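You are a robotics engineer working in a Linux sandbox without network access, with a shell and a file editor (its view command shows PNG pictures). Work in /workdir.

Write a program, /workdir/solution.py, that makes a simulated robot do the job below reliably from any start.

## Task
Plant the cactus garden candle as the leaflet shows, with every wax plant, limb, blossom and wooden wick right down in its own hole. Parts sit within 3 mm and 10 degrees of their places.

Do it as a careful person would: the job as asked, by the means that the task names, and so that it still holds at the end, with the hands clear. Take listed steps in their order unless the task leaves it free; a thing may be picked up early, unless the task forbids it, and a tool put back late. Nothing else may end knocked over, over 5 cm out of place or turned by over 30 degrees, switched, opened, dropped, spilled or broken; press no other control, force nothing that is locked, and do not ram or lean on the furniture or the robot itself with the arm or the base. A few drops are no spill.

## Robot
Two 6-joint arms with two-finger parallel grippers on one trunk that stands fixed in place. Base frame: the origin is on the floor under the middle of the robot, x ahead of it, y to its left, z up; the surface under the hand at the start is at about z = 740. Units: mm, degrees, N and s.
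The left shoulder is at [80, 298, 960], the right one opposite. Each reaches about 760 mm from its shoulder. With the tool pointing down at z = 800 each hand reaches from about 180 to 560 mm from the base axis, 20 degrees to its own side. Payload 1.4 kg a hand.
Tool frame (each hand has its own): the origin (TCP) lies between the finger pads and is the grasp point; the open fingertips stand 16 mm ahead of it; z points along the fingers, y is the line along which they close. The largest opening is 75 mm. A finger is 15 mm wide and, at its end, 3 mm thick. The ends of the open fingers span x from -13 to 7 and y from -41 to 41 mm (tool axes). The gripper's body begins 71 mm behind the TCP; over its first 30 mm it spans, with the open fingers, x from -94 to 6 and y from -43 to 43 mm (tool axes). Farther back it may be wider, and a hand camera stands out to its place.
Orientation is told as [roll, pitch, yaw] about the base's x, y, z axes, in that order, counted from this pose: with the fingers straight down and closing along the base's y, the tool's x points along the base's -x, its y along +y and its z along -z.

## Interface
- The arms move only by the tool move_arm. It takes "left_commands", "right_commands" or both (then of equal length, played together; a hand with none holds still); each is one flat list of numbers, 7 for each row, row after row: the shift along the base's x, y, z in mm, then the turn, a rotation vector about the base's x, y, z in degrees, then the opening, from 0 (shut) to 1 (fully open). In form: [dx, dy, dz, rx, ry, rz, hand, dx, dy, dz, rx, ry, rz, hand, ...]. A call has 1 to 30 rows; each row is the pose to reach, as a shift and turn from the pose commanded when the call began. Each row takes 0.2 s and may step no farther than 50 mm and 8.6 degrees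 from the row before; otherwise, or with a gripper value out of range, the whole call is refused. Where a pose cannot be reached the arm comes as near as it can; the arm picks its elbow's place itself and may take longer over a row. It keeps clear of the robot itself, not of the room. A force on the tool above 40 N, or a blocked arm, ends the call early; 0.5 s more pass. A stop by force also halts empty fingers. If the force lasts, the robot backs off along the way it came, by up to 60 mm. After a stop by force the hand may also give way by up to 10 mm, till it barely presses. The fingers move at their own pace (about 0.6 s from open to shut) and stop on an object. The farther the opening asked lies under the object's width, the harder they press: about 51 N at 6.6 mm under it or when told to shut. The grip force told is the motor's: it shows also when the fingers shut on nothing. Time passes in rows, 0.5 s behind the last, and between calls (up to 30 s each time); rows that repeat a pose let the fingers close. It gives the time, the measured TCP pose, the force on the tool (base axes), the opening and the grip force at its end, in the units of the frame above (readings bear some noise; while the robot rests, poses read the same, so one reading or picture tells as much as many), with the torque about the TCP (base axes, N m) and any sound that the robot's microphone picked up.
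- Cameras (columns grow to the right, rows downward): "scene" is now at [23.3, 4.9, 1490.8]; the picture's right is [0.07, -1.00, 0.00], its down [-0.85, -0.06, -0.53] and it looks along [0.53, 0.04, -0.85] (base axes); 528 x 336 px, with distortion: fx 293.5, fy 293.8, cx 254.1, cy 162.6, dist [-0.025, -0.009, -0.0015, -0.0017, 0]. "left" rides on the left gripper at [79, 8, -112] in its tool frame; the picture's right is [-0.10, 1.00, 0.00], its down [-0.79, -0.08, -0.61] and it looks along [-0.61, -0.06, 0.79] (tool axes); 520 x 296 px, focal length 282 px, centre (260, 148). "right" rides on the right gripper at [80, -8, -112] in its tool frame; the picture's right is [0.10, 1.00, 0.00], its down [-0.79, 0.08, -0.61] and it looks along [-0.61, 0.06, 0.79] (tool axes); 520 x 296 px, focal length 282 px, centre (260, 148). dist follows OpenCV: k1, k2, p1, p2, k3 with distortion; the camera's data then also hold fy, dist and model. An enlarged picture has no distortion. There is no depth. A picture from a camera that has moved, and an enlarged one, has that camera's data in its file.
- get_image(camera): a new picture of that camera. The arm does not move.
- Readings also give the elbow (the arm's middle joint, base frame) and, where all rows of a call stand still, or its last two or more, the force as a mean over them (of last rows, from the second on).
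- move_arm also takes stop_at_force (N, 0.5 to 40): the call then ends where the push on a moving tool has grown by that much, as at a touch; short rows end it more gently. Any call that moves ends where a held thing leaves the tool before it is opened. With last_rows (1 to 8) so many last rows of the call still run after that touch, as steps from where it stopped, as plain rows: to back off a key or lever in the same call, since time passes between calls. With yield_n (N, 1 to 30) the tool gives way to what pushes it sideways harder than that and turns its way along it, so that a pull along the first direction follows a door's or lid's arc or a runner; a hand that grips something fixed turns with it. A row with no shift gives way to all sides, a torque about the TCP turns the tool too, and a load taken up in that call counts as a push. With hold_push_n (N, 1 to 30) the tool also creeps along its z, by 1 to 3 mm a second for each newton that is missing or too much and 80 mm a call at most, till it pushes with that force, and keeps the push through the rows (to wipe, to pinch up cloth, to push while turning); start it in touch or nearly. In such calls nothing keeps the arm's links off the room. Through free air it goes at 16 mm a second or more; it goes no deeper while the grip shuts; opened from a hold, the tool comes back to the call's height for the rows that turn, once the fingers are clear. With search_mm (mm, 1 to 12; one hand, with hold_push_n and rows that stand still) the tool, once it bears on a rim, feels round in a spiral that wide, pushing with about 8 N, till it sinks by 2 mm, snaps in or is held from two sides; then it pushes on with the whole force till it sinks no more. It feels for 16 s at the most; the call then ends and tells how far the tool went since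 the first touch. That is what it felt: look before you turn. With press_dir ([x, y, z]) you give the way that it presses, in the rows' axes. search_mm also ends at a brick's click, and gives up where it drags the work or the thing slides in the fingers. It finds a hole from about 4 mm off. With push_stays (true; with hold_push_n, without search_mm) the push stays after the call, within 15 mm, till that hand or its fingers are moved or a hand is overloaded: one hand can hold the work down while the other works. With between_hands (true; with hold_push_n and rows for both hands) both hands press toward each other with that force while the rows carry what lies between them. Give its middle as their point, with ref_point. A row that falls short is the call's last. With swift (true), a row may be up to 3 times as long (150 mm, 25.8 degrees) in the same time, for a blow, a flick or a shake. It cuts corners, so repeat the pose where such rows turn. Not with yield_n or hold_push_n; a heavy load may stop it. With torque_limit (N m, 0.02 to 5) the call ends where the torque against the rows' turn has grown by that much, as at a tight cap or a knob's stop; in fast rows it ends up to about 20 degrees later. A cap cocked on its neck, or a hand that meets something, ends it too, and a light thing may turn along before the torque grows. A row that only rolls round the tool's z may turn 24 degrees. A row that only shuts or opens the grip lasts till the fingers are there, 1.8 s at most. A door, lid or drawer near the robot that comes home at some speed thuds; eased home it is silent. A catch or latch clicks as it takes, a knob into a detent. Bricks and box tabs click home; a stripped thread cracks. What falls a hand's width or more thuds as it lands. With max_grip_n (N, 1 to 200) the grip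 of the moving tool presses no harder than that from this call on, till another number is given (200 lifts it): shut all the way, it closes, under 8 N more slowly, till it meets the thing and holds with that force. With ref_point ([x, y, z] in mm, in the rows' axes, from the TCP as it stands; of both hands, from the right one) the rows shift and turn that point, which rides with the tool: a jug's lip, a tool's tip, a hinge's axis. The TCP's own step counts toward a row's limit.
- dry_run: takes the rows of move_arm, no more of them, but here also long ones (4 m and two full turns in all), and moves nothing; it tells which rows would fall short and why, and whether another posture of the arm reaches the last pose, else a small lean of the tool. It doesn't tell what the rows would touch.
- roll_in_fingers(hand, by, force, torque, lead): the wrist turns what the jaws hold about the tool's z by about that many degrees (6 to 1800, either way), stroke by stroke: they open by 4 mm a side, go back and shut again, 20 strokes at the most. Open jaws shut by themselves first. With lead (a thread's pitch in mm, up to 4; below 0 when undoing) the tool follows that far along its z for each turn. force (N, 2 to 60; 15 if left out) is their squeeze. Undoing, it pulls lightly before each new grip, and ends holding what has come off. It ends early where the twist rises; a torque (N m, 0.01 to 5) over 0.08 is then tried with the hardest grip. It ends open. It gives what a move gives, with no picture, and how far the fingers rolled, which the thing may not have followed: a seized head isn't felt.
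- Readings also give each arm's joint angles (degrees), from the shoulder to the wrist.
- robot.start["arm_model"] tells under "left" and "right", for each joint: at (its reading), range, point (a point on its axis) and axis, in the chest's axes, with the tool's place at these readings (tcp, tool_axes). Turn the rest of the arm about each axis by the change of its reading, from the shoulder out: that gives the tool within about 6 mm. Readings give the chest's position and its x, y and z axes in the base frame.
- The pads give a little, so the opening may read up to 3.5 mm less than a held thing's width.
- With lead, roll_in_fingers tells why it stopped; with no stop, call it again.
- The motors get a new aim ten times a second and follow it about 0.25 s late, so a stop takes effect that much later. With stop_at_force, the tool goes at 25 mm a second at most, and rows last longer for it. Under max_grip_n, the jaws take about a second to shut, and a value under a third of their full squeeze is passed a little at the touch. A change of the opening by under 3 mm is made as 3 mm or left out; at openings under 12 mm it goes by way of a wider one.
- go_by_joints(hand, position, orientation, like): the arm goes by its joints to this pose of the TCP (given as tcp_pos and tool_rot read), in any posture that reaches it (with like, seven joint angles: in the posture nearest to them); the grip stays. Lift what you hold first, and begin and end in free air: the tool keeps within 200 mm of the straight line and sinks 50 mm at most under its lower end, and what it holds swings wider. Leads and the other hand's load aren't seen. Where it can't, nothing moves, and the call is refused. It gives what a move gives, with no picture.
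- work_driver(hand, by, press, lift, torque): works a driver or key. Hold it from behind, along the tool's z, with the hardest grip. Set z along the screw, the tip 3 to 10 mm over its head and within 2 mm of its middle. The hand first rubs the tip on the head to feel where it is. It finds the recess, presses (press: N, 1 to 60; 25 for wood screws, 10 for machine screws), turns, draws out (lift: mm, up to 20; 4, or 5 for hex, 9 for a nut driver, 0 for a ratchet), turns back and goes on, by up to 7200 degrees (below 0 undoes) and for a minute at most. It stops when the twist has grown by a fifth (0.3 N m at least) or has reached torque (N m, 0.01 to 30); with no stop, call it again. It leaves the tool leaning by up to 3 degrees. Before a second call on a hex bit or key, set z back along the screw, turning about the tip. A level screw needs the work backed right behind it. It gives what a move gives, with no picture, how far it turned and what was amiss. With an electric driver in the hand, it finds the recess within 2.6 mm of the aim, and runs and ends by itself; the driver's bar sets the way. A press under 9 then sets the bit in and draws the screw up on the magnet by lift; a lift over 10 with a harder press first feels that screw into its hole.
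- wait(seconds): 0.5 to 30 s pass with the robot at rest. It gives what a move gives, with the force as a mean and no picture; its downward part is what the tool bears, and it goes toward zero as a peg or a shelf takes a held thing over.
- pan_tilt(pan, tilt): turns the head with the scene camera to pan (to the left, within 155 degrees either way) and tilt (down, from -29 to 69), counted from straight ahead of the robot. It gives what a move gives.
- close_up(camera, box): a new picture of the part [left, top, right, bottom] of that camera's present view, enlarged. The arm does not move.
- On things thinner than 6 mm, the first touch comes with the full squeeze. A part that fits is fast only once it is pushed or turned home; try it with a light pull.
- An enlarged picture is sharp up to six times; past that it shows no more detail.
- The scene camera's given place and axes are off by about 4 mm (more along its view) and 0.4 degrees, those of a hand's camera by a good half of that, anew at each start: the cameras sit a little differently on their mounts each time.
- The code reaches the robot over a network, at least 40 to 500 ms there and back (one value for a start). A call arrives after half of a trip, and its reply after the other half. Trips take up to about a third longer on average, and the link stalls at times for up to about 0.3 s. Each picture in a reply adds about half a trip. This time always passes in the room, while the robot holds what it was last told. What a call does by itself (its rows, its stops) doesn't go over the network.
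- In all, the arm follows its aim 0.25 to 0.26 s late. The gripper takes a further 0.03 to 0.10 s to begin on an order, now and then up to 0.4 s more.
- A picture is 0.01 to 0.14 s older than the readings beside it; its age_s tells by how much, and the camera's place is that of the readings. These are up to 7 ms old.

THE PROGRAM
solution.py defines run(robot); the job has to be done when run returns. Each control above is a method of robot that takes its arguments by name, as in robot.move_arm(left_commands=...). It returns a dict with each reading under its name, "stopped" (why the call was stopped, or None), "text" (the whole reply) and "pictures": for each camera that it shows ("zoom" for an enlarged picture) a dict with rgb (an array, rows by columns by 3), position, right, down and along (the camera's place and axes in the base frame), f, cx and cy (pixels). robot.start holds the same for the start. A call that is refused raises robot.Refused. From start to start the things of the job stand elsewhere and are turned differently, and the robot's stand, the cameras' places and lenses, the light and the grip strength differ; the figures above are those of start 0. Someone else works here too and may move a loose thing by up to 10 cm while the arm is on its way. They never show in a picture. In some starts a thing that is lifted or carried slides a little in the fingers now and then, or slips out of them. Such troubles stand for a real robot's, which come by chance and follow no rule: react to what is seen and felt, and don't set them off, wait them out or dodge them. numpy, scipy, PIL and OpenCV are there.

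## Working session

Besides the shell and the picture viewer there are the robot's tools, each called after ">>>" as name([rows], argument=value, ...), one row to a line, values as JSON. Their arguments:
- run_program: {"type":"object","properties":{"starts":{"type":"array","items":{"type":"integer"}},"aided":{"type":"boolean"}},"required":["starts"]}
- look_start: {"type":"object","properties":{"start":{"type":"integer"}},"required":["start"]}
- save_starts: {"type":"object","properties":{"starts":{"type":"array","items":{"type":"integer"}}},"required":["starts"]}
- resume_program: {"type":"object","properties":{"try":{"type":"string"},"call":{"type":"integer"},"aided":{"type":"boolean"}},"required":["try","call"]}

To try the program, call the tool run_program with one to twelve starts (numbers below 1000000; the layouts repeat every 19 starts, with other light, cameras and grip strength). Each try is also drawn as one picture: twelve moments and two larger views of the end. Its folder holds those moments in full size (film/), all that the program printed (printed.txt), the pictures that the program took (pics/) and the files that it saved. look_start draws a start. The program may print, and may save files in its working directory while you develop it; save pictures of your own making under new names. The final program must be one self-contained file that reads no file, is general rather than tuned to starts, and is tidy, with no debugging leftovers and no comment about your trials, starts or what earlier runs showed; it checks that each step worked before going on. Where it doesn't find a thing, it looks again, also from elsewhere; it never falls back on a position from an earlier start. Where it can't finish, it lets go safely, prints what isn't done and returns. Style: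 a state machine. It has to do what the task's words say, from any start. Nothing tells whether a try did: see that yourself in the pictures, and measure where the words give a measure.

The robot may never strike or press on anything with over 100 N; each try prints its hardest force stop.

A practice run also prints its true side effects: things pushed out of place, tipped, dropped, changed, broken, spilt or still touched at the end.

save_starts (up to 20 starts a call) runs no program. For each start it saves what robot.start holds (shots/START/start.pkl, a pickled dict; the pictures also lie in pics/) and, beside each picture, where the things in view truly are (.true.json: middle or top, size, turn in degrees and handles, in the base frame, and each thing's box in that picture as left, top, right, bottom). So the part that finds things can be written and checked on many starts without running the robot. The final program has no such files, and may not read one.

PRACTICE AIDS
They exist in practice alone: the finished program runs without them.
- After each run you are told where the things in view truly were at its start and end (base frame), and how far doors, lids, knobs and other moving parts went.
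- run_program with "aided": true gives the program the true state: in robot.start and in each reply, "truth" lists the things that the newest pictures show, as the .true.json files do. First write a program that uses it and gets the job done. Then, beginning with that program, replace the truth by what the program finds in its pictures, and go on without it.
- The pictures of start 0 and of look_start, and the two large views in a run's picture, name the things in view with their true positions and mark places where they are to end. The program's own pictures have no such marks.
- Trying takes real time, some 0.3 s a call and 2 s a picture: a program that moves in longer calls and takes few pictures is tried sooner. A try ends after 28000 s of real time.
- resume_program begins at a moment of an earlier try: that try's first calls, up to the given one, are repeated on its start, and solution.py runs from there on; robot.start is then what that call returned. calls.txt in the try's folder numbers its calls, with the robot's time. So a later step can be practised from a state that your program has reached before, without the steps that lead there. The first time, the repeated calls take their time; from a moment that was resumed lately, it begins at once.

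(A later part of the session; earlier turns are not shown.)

```bash
cd /workdir && cat src/50_robot.py src/60_room.py
```

```text
# ---------------------------------------------------------------- the robot
FRICTION = np.array([0.15, 0.4, 0.3, 0.25, 0.25, 0.2])
# The joints' stiffness in N mm for each square degree.
STIFFNESS = np.array([80, 80, 80, 20, 10, 10]) * 1000 * np.radians(1) ** 2
FULL_OPENING, STANDOFF, LIFT = 75.0, 38.0, 32.0
LEVERS = np.array([11, 11, 8, 5, 3.5, 2.5])


class Trouble(Exception):
    """A step did not go as planned."""


class Link:
    """The line to the robot. It keeps the latest readings and the board's place."""

    def __init__(self, robot):
        self.robot, self.readings = robot, dict(robot.start)
        self.tools = {hand: read_pose(self.readings, hand) for hand in SIDE}
        self.base = np.eye(4)
        self.free = np.ones(len(MARKS), bool)

    def call(self, name, **arguments):
        reply = getattr(self.robot, name)(**arguments)
        self.readings.update(reply)
        self.tools.update({hand: read_pose(reply, hand) for hand in SIDE if hand + "_tcp_pos" in reply})
        return reply

    def enlarge(self, camera, wide, middle, zoom):
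        half = wide.size / 2 / np.clip(zoom, 1, 6)
        middle = np.clip(middle, half, wide.size - half)
        box = [float(v) for v in (*(middle - half), *(middle + half))]
        picture = self.call("close_up", camera=camera, box=box)["pictures"]["zoom"]
        return View(picture, wide.pose @ inverse(wide.given) @ given_pose(picture), wide.cast)


class Head:
    """The scene camera."""

    def __init__(self, link):
        self.link = link
        self.calibration = Calibration(self.cameras, [8, 8, 6, 0.8, 0.8, 0.8], [0.2, 0.2, 0.2, 0.01, 0.01, 0.01])
        self.wide = None

    def cameras(self, given, errors):
        T = self.link.base @ given
        return frame(twist(errors)[..., :3, :3] @ T[:3, :3], T[:3, 3] + errors[..., :3])

    def turn(self, pan, tilt):
        self.link.call("pan_tilt", pan=pan, tilt=tilt)
        picture = self.link.call("get_image", camera="scene")["pictures"]["scene"]
        self.wide = View(picture, given_pose(picture))

    def look(self, X, zoom, learn=False):
        self.wide.pose = self.cameras(self.wide.given, self.calibration.errors)
        view = self.link.enlarge("scene", self.wide, self.wide.project(X), zoom)
        if learn:
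            self.calibration.learn(view.given, view, self.link.free)
            view.pose = self.cameras(view.given, self.calibration.errors)
        return view


def tool_of_camera(R, mount, ray, X, distance):
    """Tool frames of the turns R whose camera has X on a ray of its own."""
    return frame(R, X - R @ (mount[:3, 3] + distance * mount[:3, :3] @ ray))


def fall_risk(X):
    """Grows with the height of places, and as they near the table's front edge."""
    return (-170 - X[..., 0]).clip(0) + 0.3 * (X[..., 2] - 880).clip(0)


def in_sight(camera, X, share):
    """Whether a place lies within a share of the field of a hand's camera."""
    Y = apply(inverse(camera), X)
    return (np.abs(Y[:2]) < share * Y[2] * np.array([0.92, 0.52])).all()


class Hand:
    """An arm with its gripper and camera. Frames are true ones, joints are as read."""

    def __init__(self, link, name):
        self.link, self.name, self.other = link, name, None
        self.aim, self.opening = self.joints(), FULL_OPENING
        self.part, self.hold, self.width = None, None, 0.0
        self.wide, self.cast, self.slack = None, 0j, 2.0
        self.lag, self.side, self.play = np.zeros(6), np.ones(6), np.zeros(18)
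        self.mount = self.given_mount = inverse(link.tools[name]) @ given_pose(link.readings["pictures"][name])
        self.root = frame(p=[60, 300 * SIDE[name], 960])
        self.calibration = Calibration(self.cameras,
                                       [2, 2, 2, 2.5, 2.5, 3, 8, 8, 4, 0.7, 1.2, 1] + [0.3] * 6,
                                       [0.12, 0.08, 0.1, 0.18, 0.18, 0.12] + [0] * 12)

    def read(self, what):
        return self.link.readings[f"{self.name}_{what}"]

    def joints(self):
        return backward(self.name, self.link.tools[self.name])[0]

    def base(self, errors):
        return self.link.base @ self.root @ twist(errors[..., 6:12]) @ inverse(self.root)

    def errors(self):
        """The arm's lasting errors, and those that the last pictures showed in its present posture."""
        return self.calibration.errors + self.play

    def frames(self, q, errors=None):
        errors = self.errors() if errors is None else errors
        return self.base(errors) @ np.array(links(self.name, q + errors[..., :6]))

    def cameras(self, q, errors=None):
        errors = self.errors() if errors is None else errors
        return self.frames(q, errors)[-1] @ twist(errors[..., 12:]) @ self.mount

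    def tool(self):
        return self.frames(self.joints())[-1]

    def body(self):
        frames = self.frames(self.joints())
        return list(zip(LINKS, frames)) + gripper(self.name, frames[-1], self.read("finger_gap"))

    def carry(self):
        """Keeps the pose of a held part up with the tool."""
        if self.part:
            self.part.pose = self.tool() @ self.hold

    def lose(self):
        """Takes in that the fingers no longer hold their part."""
        if self.part and not self.other.part:
            self.part.pose = None
        self.part = None

    def mend(self, shift, slack):
        """Takes in that the tool truly lies by a shift from where it was thought to be, within a slack."""
        self.play[6:9] += shift @ self.link.base[:3, :3]
        self.slack = min(self.slack, slack)
        self.wide.pose = shifted(self.wide.pose, shift)
        self.carry()

    def in_view(self):
        """The solids of the gripper that its own camera can see."""
        return gripper(self.name, self.tool(), self.read("finger_gap"))[:7]

    def solve(self, T):
        """Joints for true tool frames, and the degrees that they keep from their ends."""
        errors = self.errors()
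        q, margin = backward(self.name, inverse(self.base(errors)) @ T)
        q = q - errors[:6]
        return q, np.minimum(margin, np.minimum(q - LOW, HIGH - q).min(-1))

    def room(self, q, terrain, least=0, opening=None, body=None):
        """The tiers of margin that rows of joints keep from the terrain, the arm itself, and a body.

        Left to itself, it takes the gripper as it is, with its load, and the other arm for the body.
        """
        frames, (points, needs) = self.frames(q), gripper_points(self.name, self.opening if opening is None else opening)
        if opening is None and self.part:
            cloud = PART_CLOUDS[self.part.kind]
            points, needs = np.vstack([points, apply(self.hold, cloud.points)]), np.r_[needs, cloud.needs]
        if body is None:
            body = self.other.body() + (self.other.part.body() if self.other.part not in (None, self.part) else [])
        X, needs = apply(frames[-1], points), np.maximum(needs, np.reshape(least, (-1, 1))) + np.zeros((len(q), 1), int)
        tiers = terrain.room(X, needs)
        clear = tiers > 0
        frames, X, needs = frames[:, clear], X[clear], needs[clear]
        upper, *lower = [apply(T, cloud.points) for T, cloud in zip(frames, LINK_CLOUDS)]
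        lower = np.concatenate(lower, axis=1)
        itself = np.minimum(room_from(apply(inverse(frames[0]), X), 5, [(LINKS[0], np.eye(4))]),
                            room_from(X, 5, [(SHOULDER, self.link.base @ self.root)]))
        itself[(np.abs(upper[..., 1]) > WALLS).any(1)] = 0
        tiers[clear] = np.min([tiers[clear], 2 * itself, terrain.room(lower, np.array(5)), room_from(X, needs, body),
                               room_from(np.concatenate([upper, lower], axis=1), 5, body)], axis=0)
        return tiers

    def route(self, goal, terrain):
        """A short and clear path of joints to the goal that the robot accepts, or None.

        It leads through stations: first a few over and behind its ends, then ever more that are strewn about.
        """
        def cost(a, b):
            length = np.linalg.norm((b - a) * LEVERS)
            q = np.linspace(a, b, int(length / 8) + 2)
            places = self.frames(q)[-1][:, :3, 3]
            from_ends = cdist(places, ends[:, :3, 3])
            tiers = self.room(q, terrain, (from_ends.min(1) / 7).astype(int).clip(0, 4))
            if (tiers[from_ends[:, 0] > 20] == 0).any():
                return np.inf
            risks = 0.3 * (835 - places[:, 2]).clip(0) + (0.3 * fall_risk(places) if self.part else 0)
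            return 25 + length + (np.array([400, 80, 30, 6, 0])[tiers] + risks).sum()

        if self.room(goal[None], terrain)[0] == 0:
            return None
        ends, chance = self.frames(np.array([self.aim, goal]))[-1], np.random.default_rng(0)
        ways = (25 * UP, 55 * UP, 100 * UP, -40 * ends[:, :3, 2], 30 * UP - 80 * ends[:, :3, 2])
        q, margin = self.solve(np.concatenate([shifted(ends, way) for way in ways]))
        stations, known, refusals = np.vstack([self.aim, goal, q[margin > 2]]), {}, 0
        for count in (0, 150, 500):
            if count:
                spreads = chance.uniform(5, 50, (count, 1)) * [0.8, 0.6, 0.6, 1, 1, 1]
                q = np.clip(self.aim + chance.random((count, 1)).round(1) * (goal - self.aim)
                            + spreads * chance.normal(size=(count, 6)), LOW + 8, HIGH - 8)
                stations = np.vstack([stations, q[self.room(q, terrain, 4) > 1]])
            costs = 25 + cdist(stations * LEVERS, stations * LEVERS)
            far = costs > np.sort(costs, axis=1)[:, :13][:, -1:]
            costs[far & far.T] = np.inf
            for (i, j), value in known.items():
                costs[i, j] = value
            while len(known) < 150 + count and refusals < 8:
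                before, path = dijkstra(costs, indices=0, return_predecessors=True)[1], [1]
                while path[0] > 0:
                    path.insert(0, before[path[0]])
                if path[0] < 0:
                    break
                legs = list(zip(path, path[1:]))
                new = [leg for leg in legs if leg not in known]
                if not new and self.accepts(self.rows(stations[path[1:]])):
                    return list(stations[path[1:]])
                refusals += not new
                leg = (new or [max(legs, key=known.get)])[-1]
                costs[leg] = known[leg] = cost(*stations[list(leg)]) if new else np.inf
        return None

    def commands(self, rows):
        origin, numbers, turn = forward(self.name, self.aim), [], np.zeros(3)
        for T in forward(self.name, np.array(rows)):
            short = np.degrees(rotvec(T[:3, :3] @ origin[:3, :3].T))
            turn = min(short, short - 360 * unit(short + 1e-9), key=lambda v: np.linalg.norm(v - turn))
            numbers += [*(T[:3, 3] - origin[:3, 3]), *turn, self.opening / FULL_OPENING]
        return {self.name + "_commands": [float(v) for v in numbers]}

    def accepts(self, rows):
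        try:
            reply = self.link.call("dry_run", **self.commands(rows[::-(len(rows) // 30 + 1)][:30][::-1]))
        except self.link.robot.Refused:
            return False
        return "fall short" not in reply["text"]

    def send(self, rows, **options):
        """Plays rows of joints; raises Trouble if the arm does not get through them."""
        self.wide, self.slack = None, max(self.slack, 1.0)
        for start in range(0, len(rows), 30):
            reply = self.link.call("move_arm", **self.commands(rows[start:start + 30]), **options)
            self.aim = rows[start:start + 30][-1]
            self.carry()
            if reply["stopped"] or "out of reach" in reply["text"]:
                self.aim, self.lag = self.joints(), np.zeros(6)
                if "left the tool" in reply["text"]:
                    self.lose()
                raise Trouble(f"the {self.name} arm did not get through: {reply['stopped'] or 'out of reach'}")

    def rows(self, path, step=44.0):
        """Divides a path of joints into rows that the robot accepts."""
        rows = [self.aim]
        for goal in path:
            count = 1
            while True:
                piece = np.linspace(rows[-1], goal, count + 1)
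                frames = forward(self.name, piece)
                if all(d < step and a < 8 for d, a in map(apart, frames, frames[1:])):
                    break
                count += 1 + count // 6
            rows += list(piece[1:])
        return rows[1:]

    def travel(self, path):
        """Follows a path at speed, and eases into its corners and its end."""
        eased = []
        for start, goal in zip([self.aim] + path, path):
            length = max(np.linalg.norm((goal - start) * LEVERS), 1)
            eased += [goal + (start - goal) * rest / length for rest in (24, 7, 0) if rest < length]
        self.lag, self.play, self.slack = np.zeros(6), np.zeros(18), 2.0
        self.send(self.rows(eased))

    def reach(self, goal, terrain):
        """Goes to some joints if there is a clear way."""
        path = self.route(goal, terrain) if np.abs(goal - self.aim).max() > 0.5 else []
        if path:
            self.travel(path)
        return path is not None

    def glide(self, shift, step=4.0):
        """Shifts the tool along a straight line, each joint led by as much as its friction holds it back."""
        start, count = self.joints(), int(np.linalg.norm(shift) / step) + 1
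        line, margins = self.solve(shifted(np.array([self.tool()] * (count + 1)), np.linspace(0, shift, count + 1)))
        line = line[np.minimum.accumulate(margins) > 0]
        if len(line) > 1:
            lag = np.where(np.abs(line[-1] - start) > 0.15, np.sign(line[-1] - start) * FRICTION, self.aim - start)
            self.send(self.rows([(self.aim + start + lag) / 2, *(line + lag)]))

    def withdraw(self, terrain):
        """Takes a load out of a cramped place: straight up, or if that way is not clear, back along the fingers."""
        tool = self.tool()
        ways = np.array([LIFT * UP, 8 * UP - STANDOFF * tool[:3, 2]])
        self.glide(ways[(self.room(self.solve(shifted(np.array([tool] * 2), ways))[0], terrain) > 0).argmax()])

    def creep(self, T, start, fresh=False):
        """Comes to T slowly from the shift `start`, each joint turning one known way, so that its friction repeats.

        It learns from each try, and gives the shift that is left.
        """
        goal, margin = self.solve(T)
        if margin < 0:
            raise Trouble(f"the {self.name} arm does not reach there")
        back = self.solve(shifted(T, start))[0] - goal
        if fresh:
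            self.side = np.sign(np.where(np.abs(back) > 0.12, back, self.joints() - goal + 1e-9))
            self.lag = -self.side * FRICTION
        shares = (1, 1, 0.7, 0.5, 0.35, 0.25, 0.17, 0.1, 0.05, 0)
        self.send(self.rows([goal + self.lag + share * (back + 3 * self.side * FRICTION) for share in shares]))
        self.lag += 0.85 * np.clip(goal - self.joints(), -0.5, 0.5)
< truncated lines 312-470 >
...flet(self.head.look(np.array([200, 0, 860]), 2.2))
            if leaflet is not None:
                self.leaflet = [(solid, leaflet) for solid in LEAFLET]
                return
        raise Trouble("the trough and its leaflet are not in sight")

    def calibrate(self, hand):
        """Shows the holes to a hand's camera from postures that differ as much as can be."""
        side, terrain = SIDE[hand.name], self.terrain()
        q, cameras = map(np.concatenate, zip(*(hand.lookouts(np.array([-30, side * y, WAX]), (230, 300))
                                               for y in (0, 120, 240))))
        marks = hand.marks_in_view(cameras)
        good = np.flatnonzero((marks > 6) & (hand.frames(q)[-1][:, 2, 3] > 885))
        good = good[hand.room(q[good], terrain, least=5) == TIERS]
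        q, cameras, marks = q[good], cameras[good], marks[good]
        steepest = (marks - 25 * cameras[:, 2, 2] - np.abs(q[:, 4:]).sum(1) / 10).argmax()
        chosen, fingers = [steepest], []
        for _ in range(9):
            chosen.append((cdist(q * [2, 1, 1, 1, 1, 0.6], q[chosen] * [2, 1, 1, 1, 1, 0.6]).min(1) + marks).argmax())
        while chosen:
            if not hand.reach(q[chosen.pop(0)], terrain):
                continue
            chosen.sort(key=lambda k: np.abs(q[k] - hand.aim).max())
            hand.look()
            if len(fingers) < 4:
                fingers.append(hand.zoom(hand.tool()[:3, 3], 32))
                if len(fingers) == 4:
                    hand.find_fingers(fingers)
        if len(hand.calibration.sightings) < 6:
            raise Trouble(f"the {hand.name} camera does not find the holes")
        hand.cast = colour_cast([sighting[1] for sighting in hand.calibration.sightings])

    def visible(self, points, eye, body, without=None):
        return 1 - hidden(points, eye, self.terrain(without).heights, body + self.leaflet).mean()

    def face(self, hand, points, eyes, slope, part):
        """Brings a free hand's camera to where it sees the points well, and otherwise than other eyes do."""
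        X = points.mean(0)
        q, cameras = hand.lookouts(X, (210, 270, 350, 470))
        q, cameras = np.vstack([hand.aim, q]), np.concatenate([[hand.cameras(hand.aim)], cameras])
        ways, distances = unit(cameras[:, :3, 3] - X), np.linalg.norm(cameras[:, :3, 3] - X, axis=1)
        slopes = np.degrees(np.arcsin(ways[:, 2])).clip(1)
        worth = (0.25 * np.minimum(hand.marks_in_view(cameras), 4) - (np.log(slopes / slope) / 0.33) ** 2
                 - distances / 170 - np.linalg.norm((q - hand.aim) * LEVERS, axis=1) / 700)
        for eye in eyes:
            worth -= 4 * (ways @ unit(eye - X)) ** 4
        worth[0] += 0.7 if in_sight(cameras[0], X, 0.72) and distances[0] > 190 else -100
        other, found = hand.other.body() + (part.body()[1:] if part else []), []
        for batch in np.array_split(np.argsort(-worth)[:1500], 15):
            for k in batch[hand.room(q[batch], self.terrain(), least=5) >= 3][:25]:
                own = gripper(hand.name, cameras[k] @ inverse(hand.mount), hand.opening)[:6]
                found.append((worth[k] - 7 * (1 - self.visible(points, cameras[k, :3, 3], own + other, part)), k))
            if found and max(found)[0] > worth[batch].min(initial=np.inf):
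                break
        for _, k in sorted(found, reverse=True)[:4]:
            if hand.reach(q[k], self.terrain()):
                break

    def observe(self, points, part=None, movers=(), slope=42, focus=None, before=()):
        """Enlarged views of some points from the cameras that see them.

        The movers first find new sides from which they see the points, or at least a focus among them.
        """
        points = points[::1 + len(points) // 40]
        X = points.mean(0)
        radius = np.linalg.norm(points - X, axis=1).max() + 16
        eyes = [hand.cameras(hand.aim)[:3, 3] for hand in self.hands if hand not in movers] + [view.eye for view in before]
        for hand in sorted(movers, key=lambda hand: -SIDE[hand.name] * X[1]):
            self.face(hand, points if focus is None else focus, eyes, slope, part)
            eyes.append(hand.cameras(hand.aim)[:3, 3])
        views = []
        for hand in movers if before else self.hands:
            if hand.wide is None and in_sight(hand.cameras(hand.aim), X, 0.95):
                hand.look()
            if (hand.wide and hand.wide.shows(X, 10)
                    and self.visible(points, hand.wide.eye, hand.in_view() + hand.other.body(), part) > 0.25):
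                views.append(hand.zoom(X, radius))
        if all(view.hand for view in before) and self.visible(points, self.head.wide.eye, self.robot(), part) > 0.4:
            views.append(self.head.look(X, 6))
        for view in views:
            view.robot = self.robot()
        return views

    def sight(self, view, colour, X, part=None, leeway=0.15):
        """What a view tells of a part near X, apart from the robot and the other things."""
        inside, outside = segment(view, colour, view.scale(X), leeway)
        dark = view.rgb.max(2) < min(0.5 * np.percentile(view.rgb.max(2), 97), 110)
        robot = silhouette(view, view.robot, 2) | silhouette(view, view.robot, 9) & dark
        leaflet = silhouette(view, self.leaflet, 3)
        others = [other for other in self.parts if other is not part and other.pose is not None]

        def covers(test, grow):
            return silhouette(view, [piece for other in others if test(other) for piece in other.body()], grow)

        def behind(other):
            return np.linalg.norm(other.middle() - view.eye) > np.linalg.norm(X - view.eye) + 8

        like, ahead = covers(lambda other: alike(colour, other.colour), 1.8), covers(lambda other: other.colour == "white", 1.8)
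        if self.leaflet and (apply(inverse(self.leaflet[0][1]), np.array([X, view.eye]))[:, 2] * [-1, 1] > 0).all():
            ahead |= leaflet
        if colour == "white":
            inside &= ~robot
        elif part and part.pose is not None:
            foreign = (off_colour(view.chroma, colour) > view.nearest + 0.3) & (view.rgb.max(2) > 28) & ~inside
            outside |= foreign & covers(behind, 1) & ~covers(lambda other: not behind(other), 2) & ~like
        return Sight(view, inside & ~like & ~ahead, outside & ~robot & ~ahead, leaflet | morph(like, cv2.MORPH_DILATE, 2))

    def refit(self, part, views, shift, turn, reach=5, about=None, pegs=False):
        """Fits a part near its known pose, and mends the places of the views and their hands by what the fit shows."""
        sights = [self.sight(view, part.colour, part.middle(), part) for view in views]
        for k, view in enumerate(views):
            if part.colour == "white" and abs(unit(view.eye - part.middle()) @ part.pose[:3, 2]) < 0.4 and view.hand and view.hand.part is not part:
                sights[k] = Sight(view, *np.zeros((2, *view.size[::-1]), bool))
            sights[k].peg = find_peg(view, part.kind, part.pose) if pegs else None
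        if part.colour == "white" and all(sight.peg is None for sight in sights):
            turn = turn / 4
        fit = fit_part(part.kind, sights, part.pose, shift, turn, reach, about) if views else None
        if not fit or fit.agree < 0.04 + 2.5 * fit.clash + 0.5 * fit.spill:
            return False
        for view, miss, slack in zip(views, fit.shifts, fit.slacks):
            view.mend(miss, slack)
        part.pose = fit.pose
        for hand in self.hands:
            if hand.part is part:
                hand.hold = inverse(hand.tool()) @ fit.pose
        return True

    def sits(self, part, seat):
        """Whether a part is seen to sit in a seat. If not, its place is in doubt."""
        for movers in ([], self.hands):
            part.pose = seat
            seen = self.refit(part, self.observe(part.points(), part, movers, 30), np.array([0.4, 0.4, 2]), 2, 4, frame(p=seat[:3, 3]))
            part.pose, part.doubtful = seat, not (seen and same_place(part.kind, part.pose, seat, 2.5, 8))
            if not part.doubtful:
                break
        return not part.doubtful

    def missing(self, colour=None):
        return [part for part in self.parts if part.pose is None and colour in (None, part.colour)]

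    def tiles(self, places, zoom):
        views, robot = [self.head.look(np.array([x, y, STAND_TOP]), zoom) for x, y in places], self.robot()
        for view in views:
            view.robot = robot
        return views

    def sweep(self, slope):
        """Wide views of the whole table from the hands' cameras."""
        views = []
        for y in (420, 220, 20, -20, -220, -420):
            hand = self.hands[y < 0]
            for x in (-160, 110):
                self.face(hand, np.array([x, y, WAX + 5]) + 30 * CROSS * [1, 1, 0], [], slope, None)
                hand.look()
                hand.wide.robot = self.robot()
                views.append(hand.wide)
            if y in (20, -420):
                self.go(hand, PARKING[hand.name])
        return views

    def patches(self, view, colour):
        """Areas, places and radii of the patches of a colour on the table that no known thing accounts for."""
        scale = view.scale(view.ground(view.size / 2, STAND_TOP))
        known = [piece for part in self.parts if part.pose is not None for piece in part.body()]
        mask = segment(view, colour, scale, 0)[0] & ~silhouette(view, self.leaflet + view.robot + known, 3)
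        mask = morph(mask, cv2.MORPH_OPEN, (8 if colour == "white" else 1.5) * scale)
        _, _, stats, centres = cv2.connectedComponentsWithStats(mask.astype(np.uint8))
        high, low = (view.ground(centres[1:], z + 12) for z in (WAX, BOARD))
        X = np.where(ground_at(high)[:, None] >= WAX, high, low)
        sizes = stats[1:] / view.scale(X)[:, None]
        areas, radii = sizes[:, 4] / view.scale(X), sizes[:, 2:4].max(1) / 2
        good = (areas > 30) & (radii < 110) & (np.abs(X[:, :2] - [-10, 0]) < [265, WALLS - 10]).all(1)
        return list(zip(areas[good], X[good], radii[good].clip(18)))

    def search(self, part, views, X, radius):
        """The best fit of a part within a radius of X, or None."""
        sights, near = [self.sight(view, part.colour, X, part) for view in views], turned((-radius, radius), (radius, radius))
        blobs = [sight.inside & silhouette(sight.view, [(near, frame(p=X))]) & ~silhouette(sight.view, self.leaflet, 3)
                 for sight in sights]
        areas = np.array([blob.sum() / view.scale(X) ** 2 for blob, view in zip(blobs, views)])
        starts = [pose for k in np.argsort(-areas)[:2] if areas[k] > 0.02 * SIZES[part.kind] ** 2
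                  for pose in guesses(part.kind, sights[k], blobs[k], X[2] - 30, 3 if SYMMETRY[part.kind] > 1 else 6)]
        return search_part(part.kind, sights, starts) if starts else None

    def identify(self, colour, X, radius):
        """Looks closely at a patch of colour and takes it for the missing part that suits it best, if one does."""
        views, parts = [], {str(part): part for part in self.missing() if alike(part.colour, colour)}.values()
        for slope in (42, 65):
            views += self.observe(X + radius * CROSS * [1, 1, 0.4], None, self.hands, slope, before=views)
            fits = [(part, self.search(part, views, X, radius + 6)) for part in parts] if views else []
            fits = [(part, fit) for part, fit in fits if fit and fit.merit > (0.22 if part.colour == colour else 0.7)]
            part, fit = max(fits, key=lambda entry: (entry[1].merit - 0.15) * SIZES[entry[0].kind], default=(None, None))
            if len(views) > 1 and (fit.merit > 0.7 if fit else len(views) > 2):
                break
        if fit:
            part.pose, part.merit, part.views, part.doubtful = fit.pose, fit.merit, views, False
        return bool(fit)

    def pursue(self, colour, views):
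        """Follows up the patches of a colour in some views until no part of that colour is missing."""
        vain = []
        while self.missing(colour) and len(vain) < 4:
            leads = [patch for view in views for patch in self.patches(view, colour)]
            leads = [lead[1:] for lead in sorted(leads, key=lambda lead: -lead[0])]
            if colour == "brown":
                leads = [(apply(seat, 10 * UP), 20) for seat in SEATS["wick"][2:] if self.vacant(seat[:3, 3])] + leads
            leads = [(X, radius) for X, radius in leads if all(np.linalg.norm(X - seen) > 20 for seen in vain)]
            if not leads:
                return
            if not self.identify(colour, *leads[0]):
                vain.append(leads[0][0])

    def survey(self):
        """Finds the parts whose places are not known: with the scene camera first, then with the hands' cameras."""
        for part in [part for part in self.lying() if part.doubtful]:
            X, part.pose, self.wary = part.middle(), None, True
            self.identify(part.colour, X, SIZES[part.kind] / 2)
        sought = self.missing()
        for slope in (None, 75, 45):
            if self.missing():
                self.park()
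                self.wary = True
                views = self.sweep(slope) if slope else self.tiles([(x, y) for x in (-150, 110) for y in (465, 155, -155, -465)], 3.6)
                for colour in ("green", "teal", "lime", "purple", "red", "blue", "pink", "yellow", "orange", "white", "brown"):
                    self.pursue(colour, views)
        self.wary = False
        for part in sorted(sought, key=lambda part: -part.merit):
            if part.pose is not None and part.merit < 0.75:
                fit = self.search(part, part.views, part.middle(), SIZES[part.kind] / 2)
                if fit and fit.merit > part.merit:
                    part.pose, part.merit = fit.pose, fit.merit
            part.views = []
        self.link.free = np.array([self.vacant(mark) for mark in MARKS])

    def vacant(self, hole):
        return all(np.linalg.norm(part.pose[:3, 3] - hole) > 6 for part in self.lying())

    def fits(self, part, seat):
        """Whether a part can be lowered into a seat without meeting another."""
        points = PART_CLOUDS[part.kind].points
        X = apply(shifted(seat, 3 * UP), points[points[:, 2] >= 0])
        return self.terrain(part).room(X[None], np.array(0))[0] > 0

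    def audit(self):
        """Forgets the places of the parts that the scene camera shows to be elsewhere."""
        for view in self.tiles([(-60, y) for y in (340, 0, -340)], 2.8):
            for part in self.lying():
                if part.colour not in ("white", "brown") and view.shows(part.middle(), 25):
                    core = morph(silhouette(view, part.body()), cv2.MORPH_ERODE, 2)
                    sight = self.sight(view, part.colour, part.middle(), part)
                    if (core & sight.outside).sum() > 0.45 * core.sum() and not hidden(part.middle()[None], view.eye)[0]:
                        part.pose = None
```

```bash
cd /workdir && sed -n 305,384p src/50_robot.py; sed -n 1,85p src/60_room.py
```

```text
        back = self.solve(shifted(T, start))[0] - goal
        if fresh:
            self.side = np.sign(np.where(np.abs(back) > 0.12, back, self.joints() - goal + 1e-9))
            self.lag = -self.side * FRICTION
        shares = (1, 1, 0.7, 0.5, 0.35, 0.25, 0.17, 0.1, 0.05, 0)
        self.send(self.rows([goal + self.lag + share * (back + 3 * self.side * FRICTION) for share in shares]))
        self.lag += 0.85 * np.clip(goal - self.joints(), -0.5, 0.5)
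        return T[:3, 3] - self.tool()[:3, 3]

    def creep_on(self, T):
        """Goes on from a creep to T, as slowly and with the same lead."""
        count = int(apart(T, self.tool())[0] / 1.2) + 2
        self.send(self.rows(np.linspace(self.aim, self.solve(T)[0] + self.lag, count + 1)[1:]))

    def press(self, T, at, force, sway=0.0):
        """Aims at T and presses down through the place `at`, which circles and turns to and fro by `sway` mm and degrees."""
        share = np.linspace(0, 1, 30 if sway else 5)
        swell, angle = sway * np.sqrt(np.sin(np.pi * share).clip(0)), 2 * np.pi * share
        turns = axis_turn(2, swell * np.sin(2 * angle))
        circle = swell[:, None] * np.c_[np.cos(3 * angle), np.sin(3 * angle), 0 * angle]
        q = self.solve(T)[0]
        levers = (apply(self.frames(q + np.eye(6))[-1] @ inverse(T), at)[:, 2] - at[2])
        rows = self.solve(frame(turns, at + circle - turns @ at) @ T)[0] - force * levers / STIFFNESS
        self.send(self.rows(rows + np.outer((1 - 5 * share).clip(0, 0.75), self.aim - rows[0])))

    def grip(self, opening, **options):
        if opening != self.opening:
            self.opening = float(opening)
            self.send([self.aim], **options)

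    def look(self):
        """A wide picture. The holes that it shows correct the places of the camera and the tool."""
        for _ in range(4):
            picture, before = self.link.call("get_image", camera=self.name)["pictures"][self.name], self.link.tools[self.name]
            self.link.tools[self.name] = given_pose(picture) @ inverse(self.given_mount)
            if apart(before, self.link.tools[self.name])[0] < 1:
                break
        q = self.joints()
        self.wide = View(picture, self.cameras(q), self.cast)
        errors, marks = self.calibration.learn(q, self.wide, self.link.free)
        if marks:
            self.play, self.slack = errors - self.calibration.errors, 0.4
        self.wide.pose = self.cameras(q)
        self.carry()

    def zoom(self, X, radius):
        zoom = self.wide.size[1] / 2 / (radius * self.wide.scale(X))
        view = self.link.enlarge(self.name, self.wide, self.wide.project(X), zoom)
        view.hand, view.slack = self, self.slack * max(np.linalg.norm(X - view.eye) / 300, 1)
        return view

    def find_fingers(self, views):
        """Learns where the camera truly sits, from what stays dark in like views before several grounds."""
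        tool, gap = self.tool(), self.read("finger_gap")
        view, body = views[-1], gripper(self.name, np.eye(4), gap)
        tips = [Solid(apply(pose, solid.corners)) for solid, pose in (body[0], body[3])]
        near = silhouette(view, [(solid, tool) for solid in tips], 5)
        rest = silhouette(view, [(solid, tool @ pose) for solid, pose in body[1:3] + body[4:]], 2)
        grey = cv2.GaussianBlur(np.max([view.rgb.max(2) for view in views], axis=0), (0, 0), 0.6)
        dark = grey < cv2.threshold(grey[near], 0, 1, cv2.THRESH_OTSU)[0]
        view.slack = 0.01
        fit = Fit(tips, [Sight(view, dark & near, ~dark, rest)], tool, tool, [3, 3, 3, 0.05, 0.05, 0.05], 4)
        if fit.clash < 0.03:
            self.mount = inverse(fit.pose) @ tool @ self.mount

    def lookouts(self, X, distances):
        """Joints from which the camera faces X, with the camera's frames."""
        heading, lean, roll = np.meshgrid(np.arange(-135, 136, 15), np.arange(-12, 100, 11), (-80, -40, 0, 40, 80))
        R = tool_turn(heading.ravel(), lean.ravel(), roll.ravel())
        tools = np.concatenate([tool_of_camera(R, self.mount, unit(np.array([0, down, 1])), X, distance)
                                for down in (0, -0.3) for distance in distances])
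        q, margin = self.solve(tools)
        good = (margin > 10) & (np.abs(q[:, 4]) < 70) & (tools[:, 2, 3] > TABLE + 50)
        return q[good], tools[good] @ self.mount

    def marks_in_view(self, cameras):
        Y = apply(inverse(cameras), MARKS[self.link.free])
        steep = (cameras[:, None, 2, 3] - MARKS[self.link.free, 2]) > 0.28 * np.linalg.norm(Y, axis=-1)
        return (steep & (np.abs(Y[..., :2]) < Y[..., 2:] * [0.88, 0.5]).all(-1) & (Y[..., 2] < 520)
                & ((Y[..., 1] < -0.1 * Y[..., 2]) | (np.abs(Y[..., 0]) < 0.2 * Y[..., 2]))).sum(1)


# ----------------------------------------------------------------- the room
KIT = [("large barrel", "green"), ("trunk", "green"), ("large pad", "lime"), ("small barrel", "teal"),
       ("wick", "brown"), ("wick", "brown"), ("leafy rosette", "purple"), ("plump rosette", "green"),
       ("rose", "red"), ("plump rosette", "blue"), ("pale rosette", "white"), ("blossom", "pink"),
       ("blossom", "yellow"), ("blossom", "orange"), ("arm", "green"), ("arm", "green"),
       ("small pad", "lime"), ("small pad", "lime")]
PARKING = {name: np.array([25.0 * side, -45, 120, 70, 0, 0]) for name, side in SIDE.items()}
PEDESTAL = [block((-300, 158), (-480, 480), (0, 895)), block((-300, 80), (-90, 90), (0, 1600))]
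LOOSE_HEIGHT = block((-280, 260), (-WALLS, WALLS), (TABLE, 850))


class Part:
    def __init__(self, kind, colour):
        self.kind, self.colour = kind, colour
        self.pose, self.merit, self.views, self.doubtful = None, 0.0, [], False

    def __str__(self):
        return f"{self.colour} {self.kind}"

    def body(self):
        return [(solid, self.pose) for solid in SOLIDS[self.kind]]

    def points(self):
        return apply(self.pose, PART_CLOUDS[self.kind].points)

    def middle(self):
        return apply(self.pose, MIDDLES[self.kind])


class Room:
    """The robot, the parts, and the ways to see where they are."""

    def __init__(self, robot):
        self.link = Link(robot)
        self.head = Head(self.link)
        self.hands = left, right = [Hand(self.link, name) for name in SIDE]
        left.other, right.other = right, left
        self.parts = [Part(*entry) for entry in KIT]
        self.leaflet, self.wary, self.terrains = [], True, {}

    def lying(self):
        """The parts that have a known place and are in no hand."""
        return [part for part in self.parts if part.pose is not None and all(hand.part is not part for hand in self.hands)]

    def robot(self):
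        return [piece for hand in self.hands for piece in hand.body()]

    def terrain(self, without=None):
        """All that is in the way. While the robot is wary, parts may stand anywhere."""
        parts = [part for part in self.lying() if part is not without]
        body = self.leaflet + [(solid, self.link.base) for solid in PEDESTAL] + [(LOOSE_HEIGHT, np.eye(4))] * self.wary
        key = (len(body), *(part.pose.tobytes() for part in parts))
        if key not in self.terrains:
            heights = raise_ground(GROUND, [piece for part in parts for piece in part.body()])
            self.terrains = dict(list(self.terrains.items())[-1:]) | {key: Terrain(heights, body)}
        return self.terrains[key]

    def go(self, hand, q):
        """Moves an arm clear of all else; the other arm makes way if it has to."""
        for makes_way in (False, True):
            if makes_way and not hand.other.part:
                hand.other.reach(PARKING[hand.other.name], self.terrain())
            if hand.reach(q, self.terrain()):
                return
        raise Trouble(f"the {hand.name} arm has no clear way")

    def park(self):
        for hand in sorted(self.hands, key=lambda hand: -hand.tool()[2, 3]):
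            self.go(hand, PARKING[hand.name])
            hand.grip(FULL_OPENING)

    def find_board(self):
        """Finds the board and the leaflet with the scene camera."""
        for pan, tilt, zoom in ((0, 52, 2.6), (0, 52, 2.0), (4, 48, 2.3), (-4, 56, 3.0)):
            self.link.base = np.eye(4)
            self.head.turn(pan, tilt)
            view = self.head.look(np.array([560, -20, WAX]), zoom)
            board = find_trough(view.ground(dark_spots(view.rgb, 11)[:, :2], WAX))
            if board is None:
                continue
            self.link.base = inverse(board)
            views = [self.head.look(np.array([-50, y, STAND_TOP]), 4, learn=True) for y in (0, -260, 260)]
            self.head.wide.cast = colour_cast(views)
```

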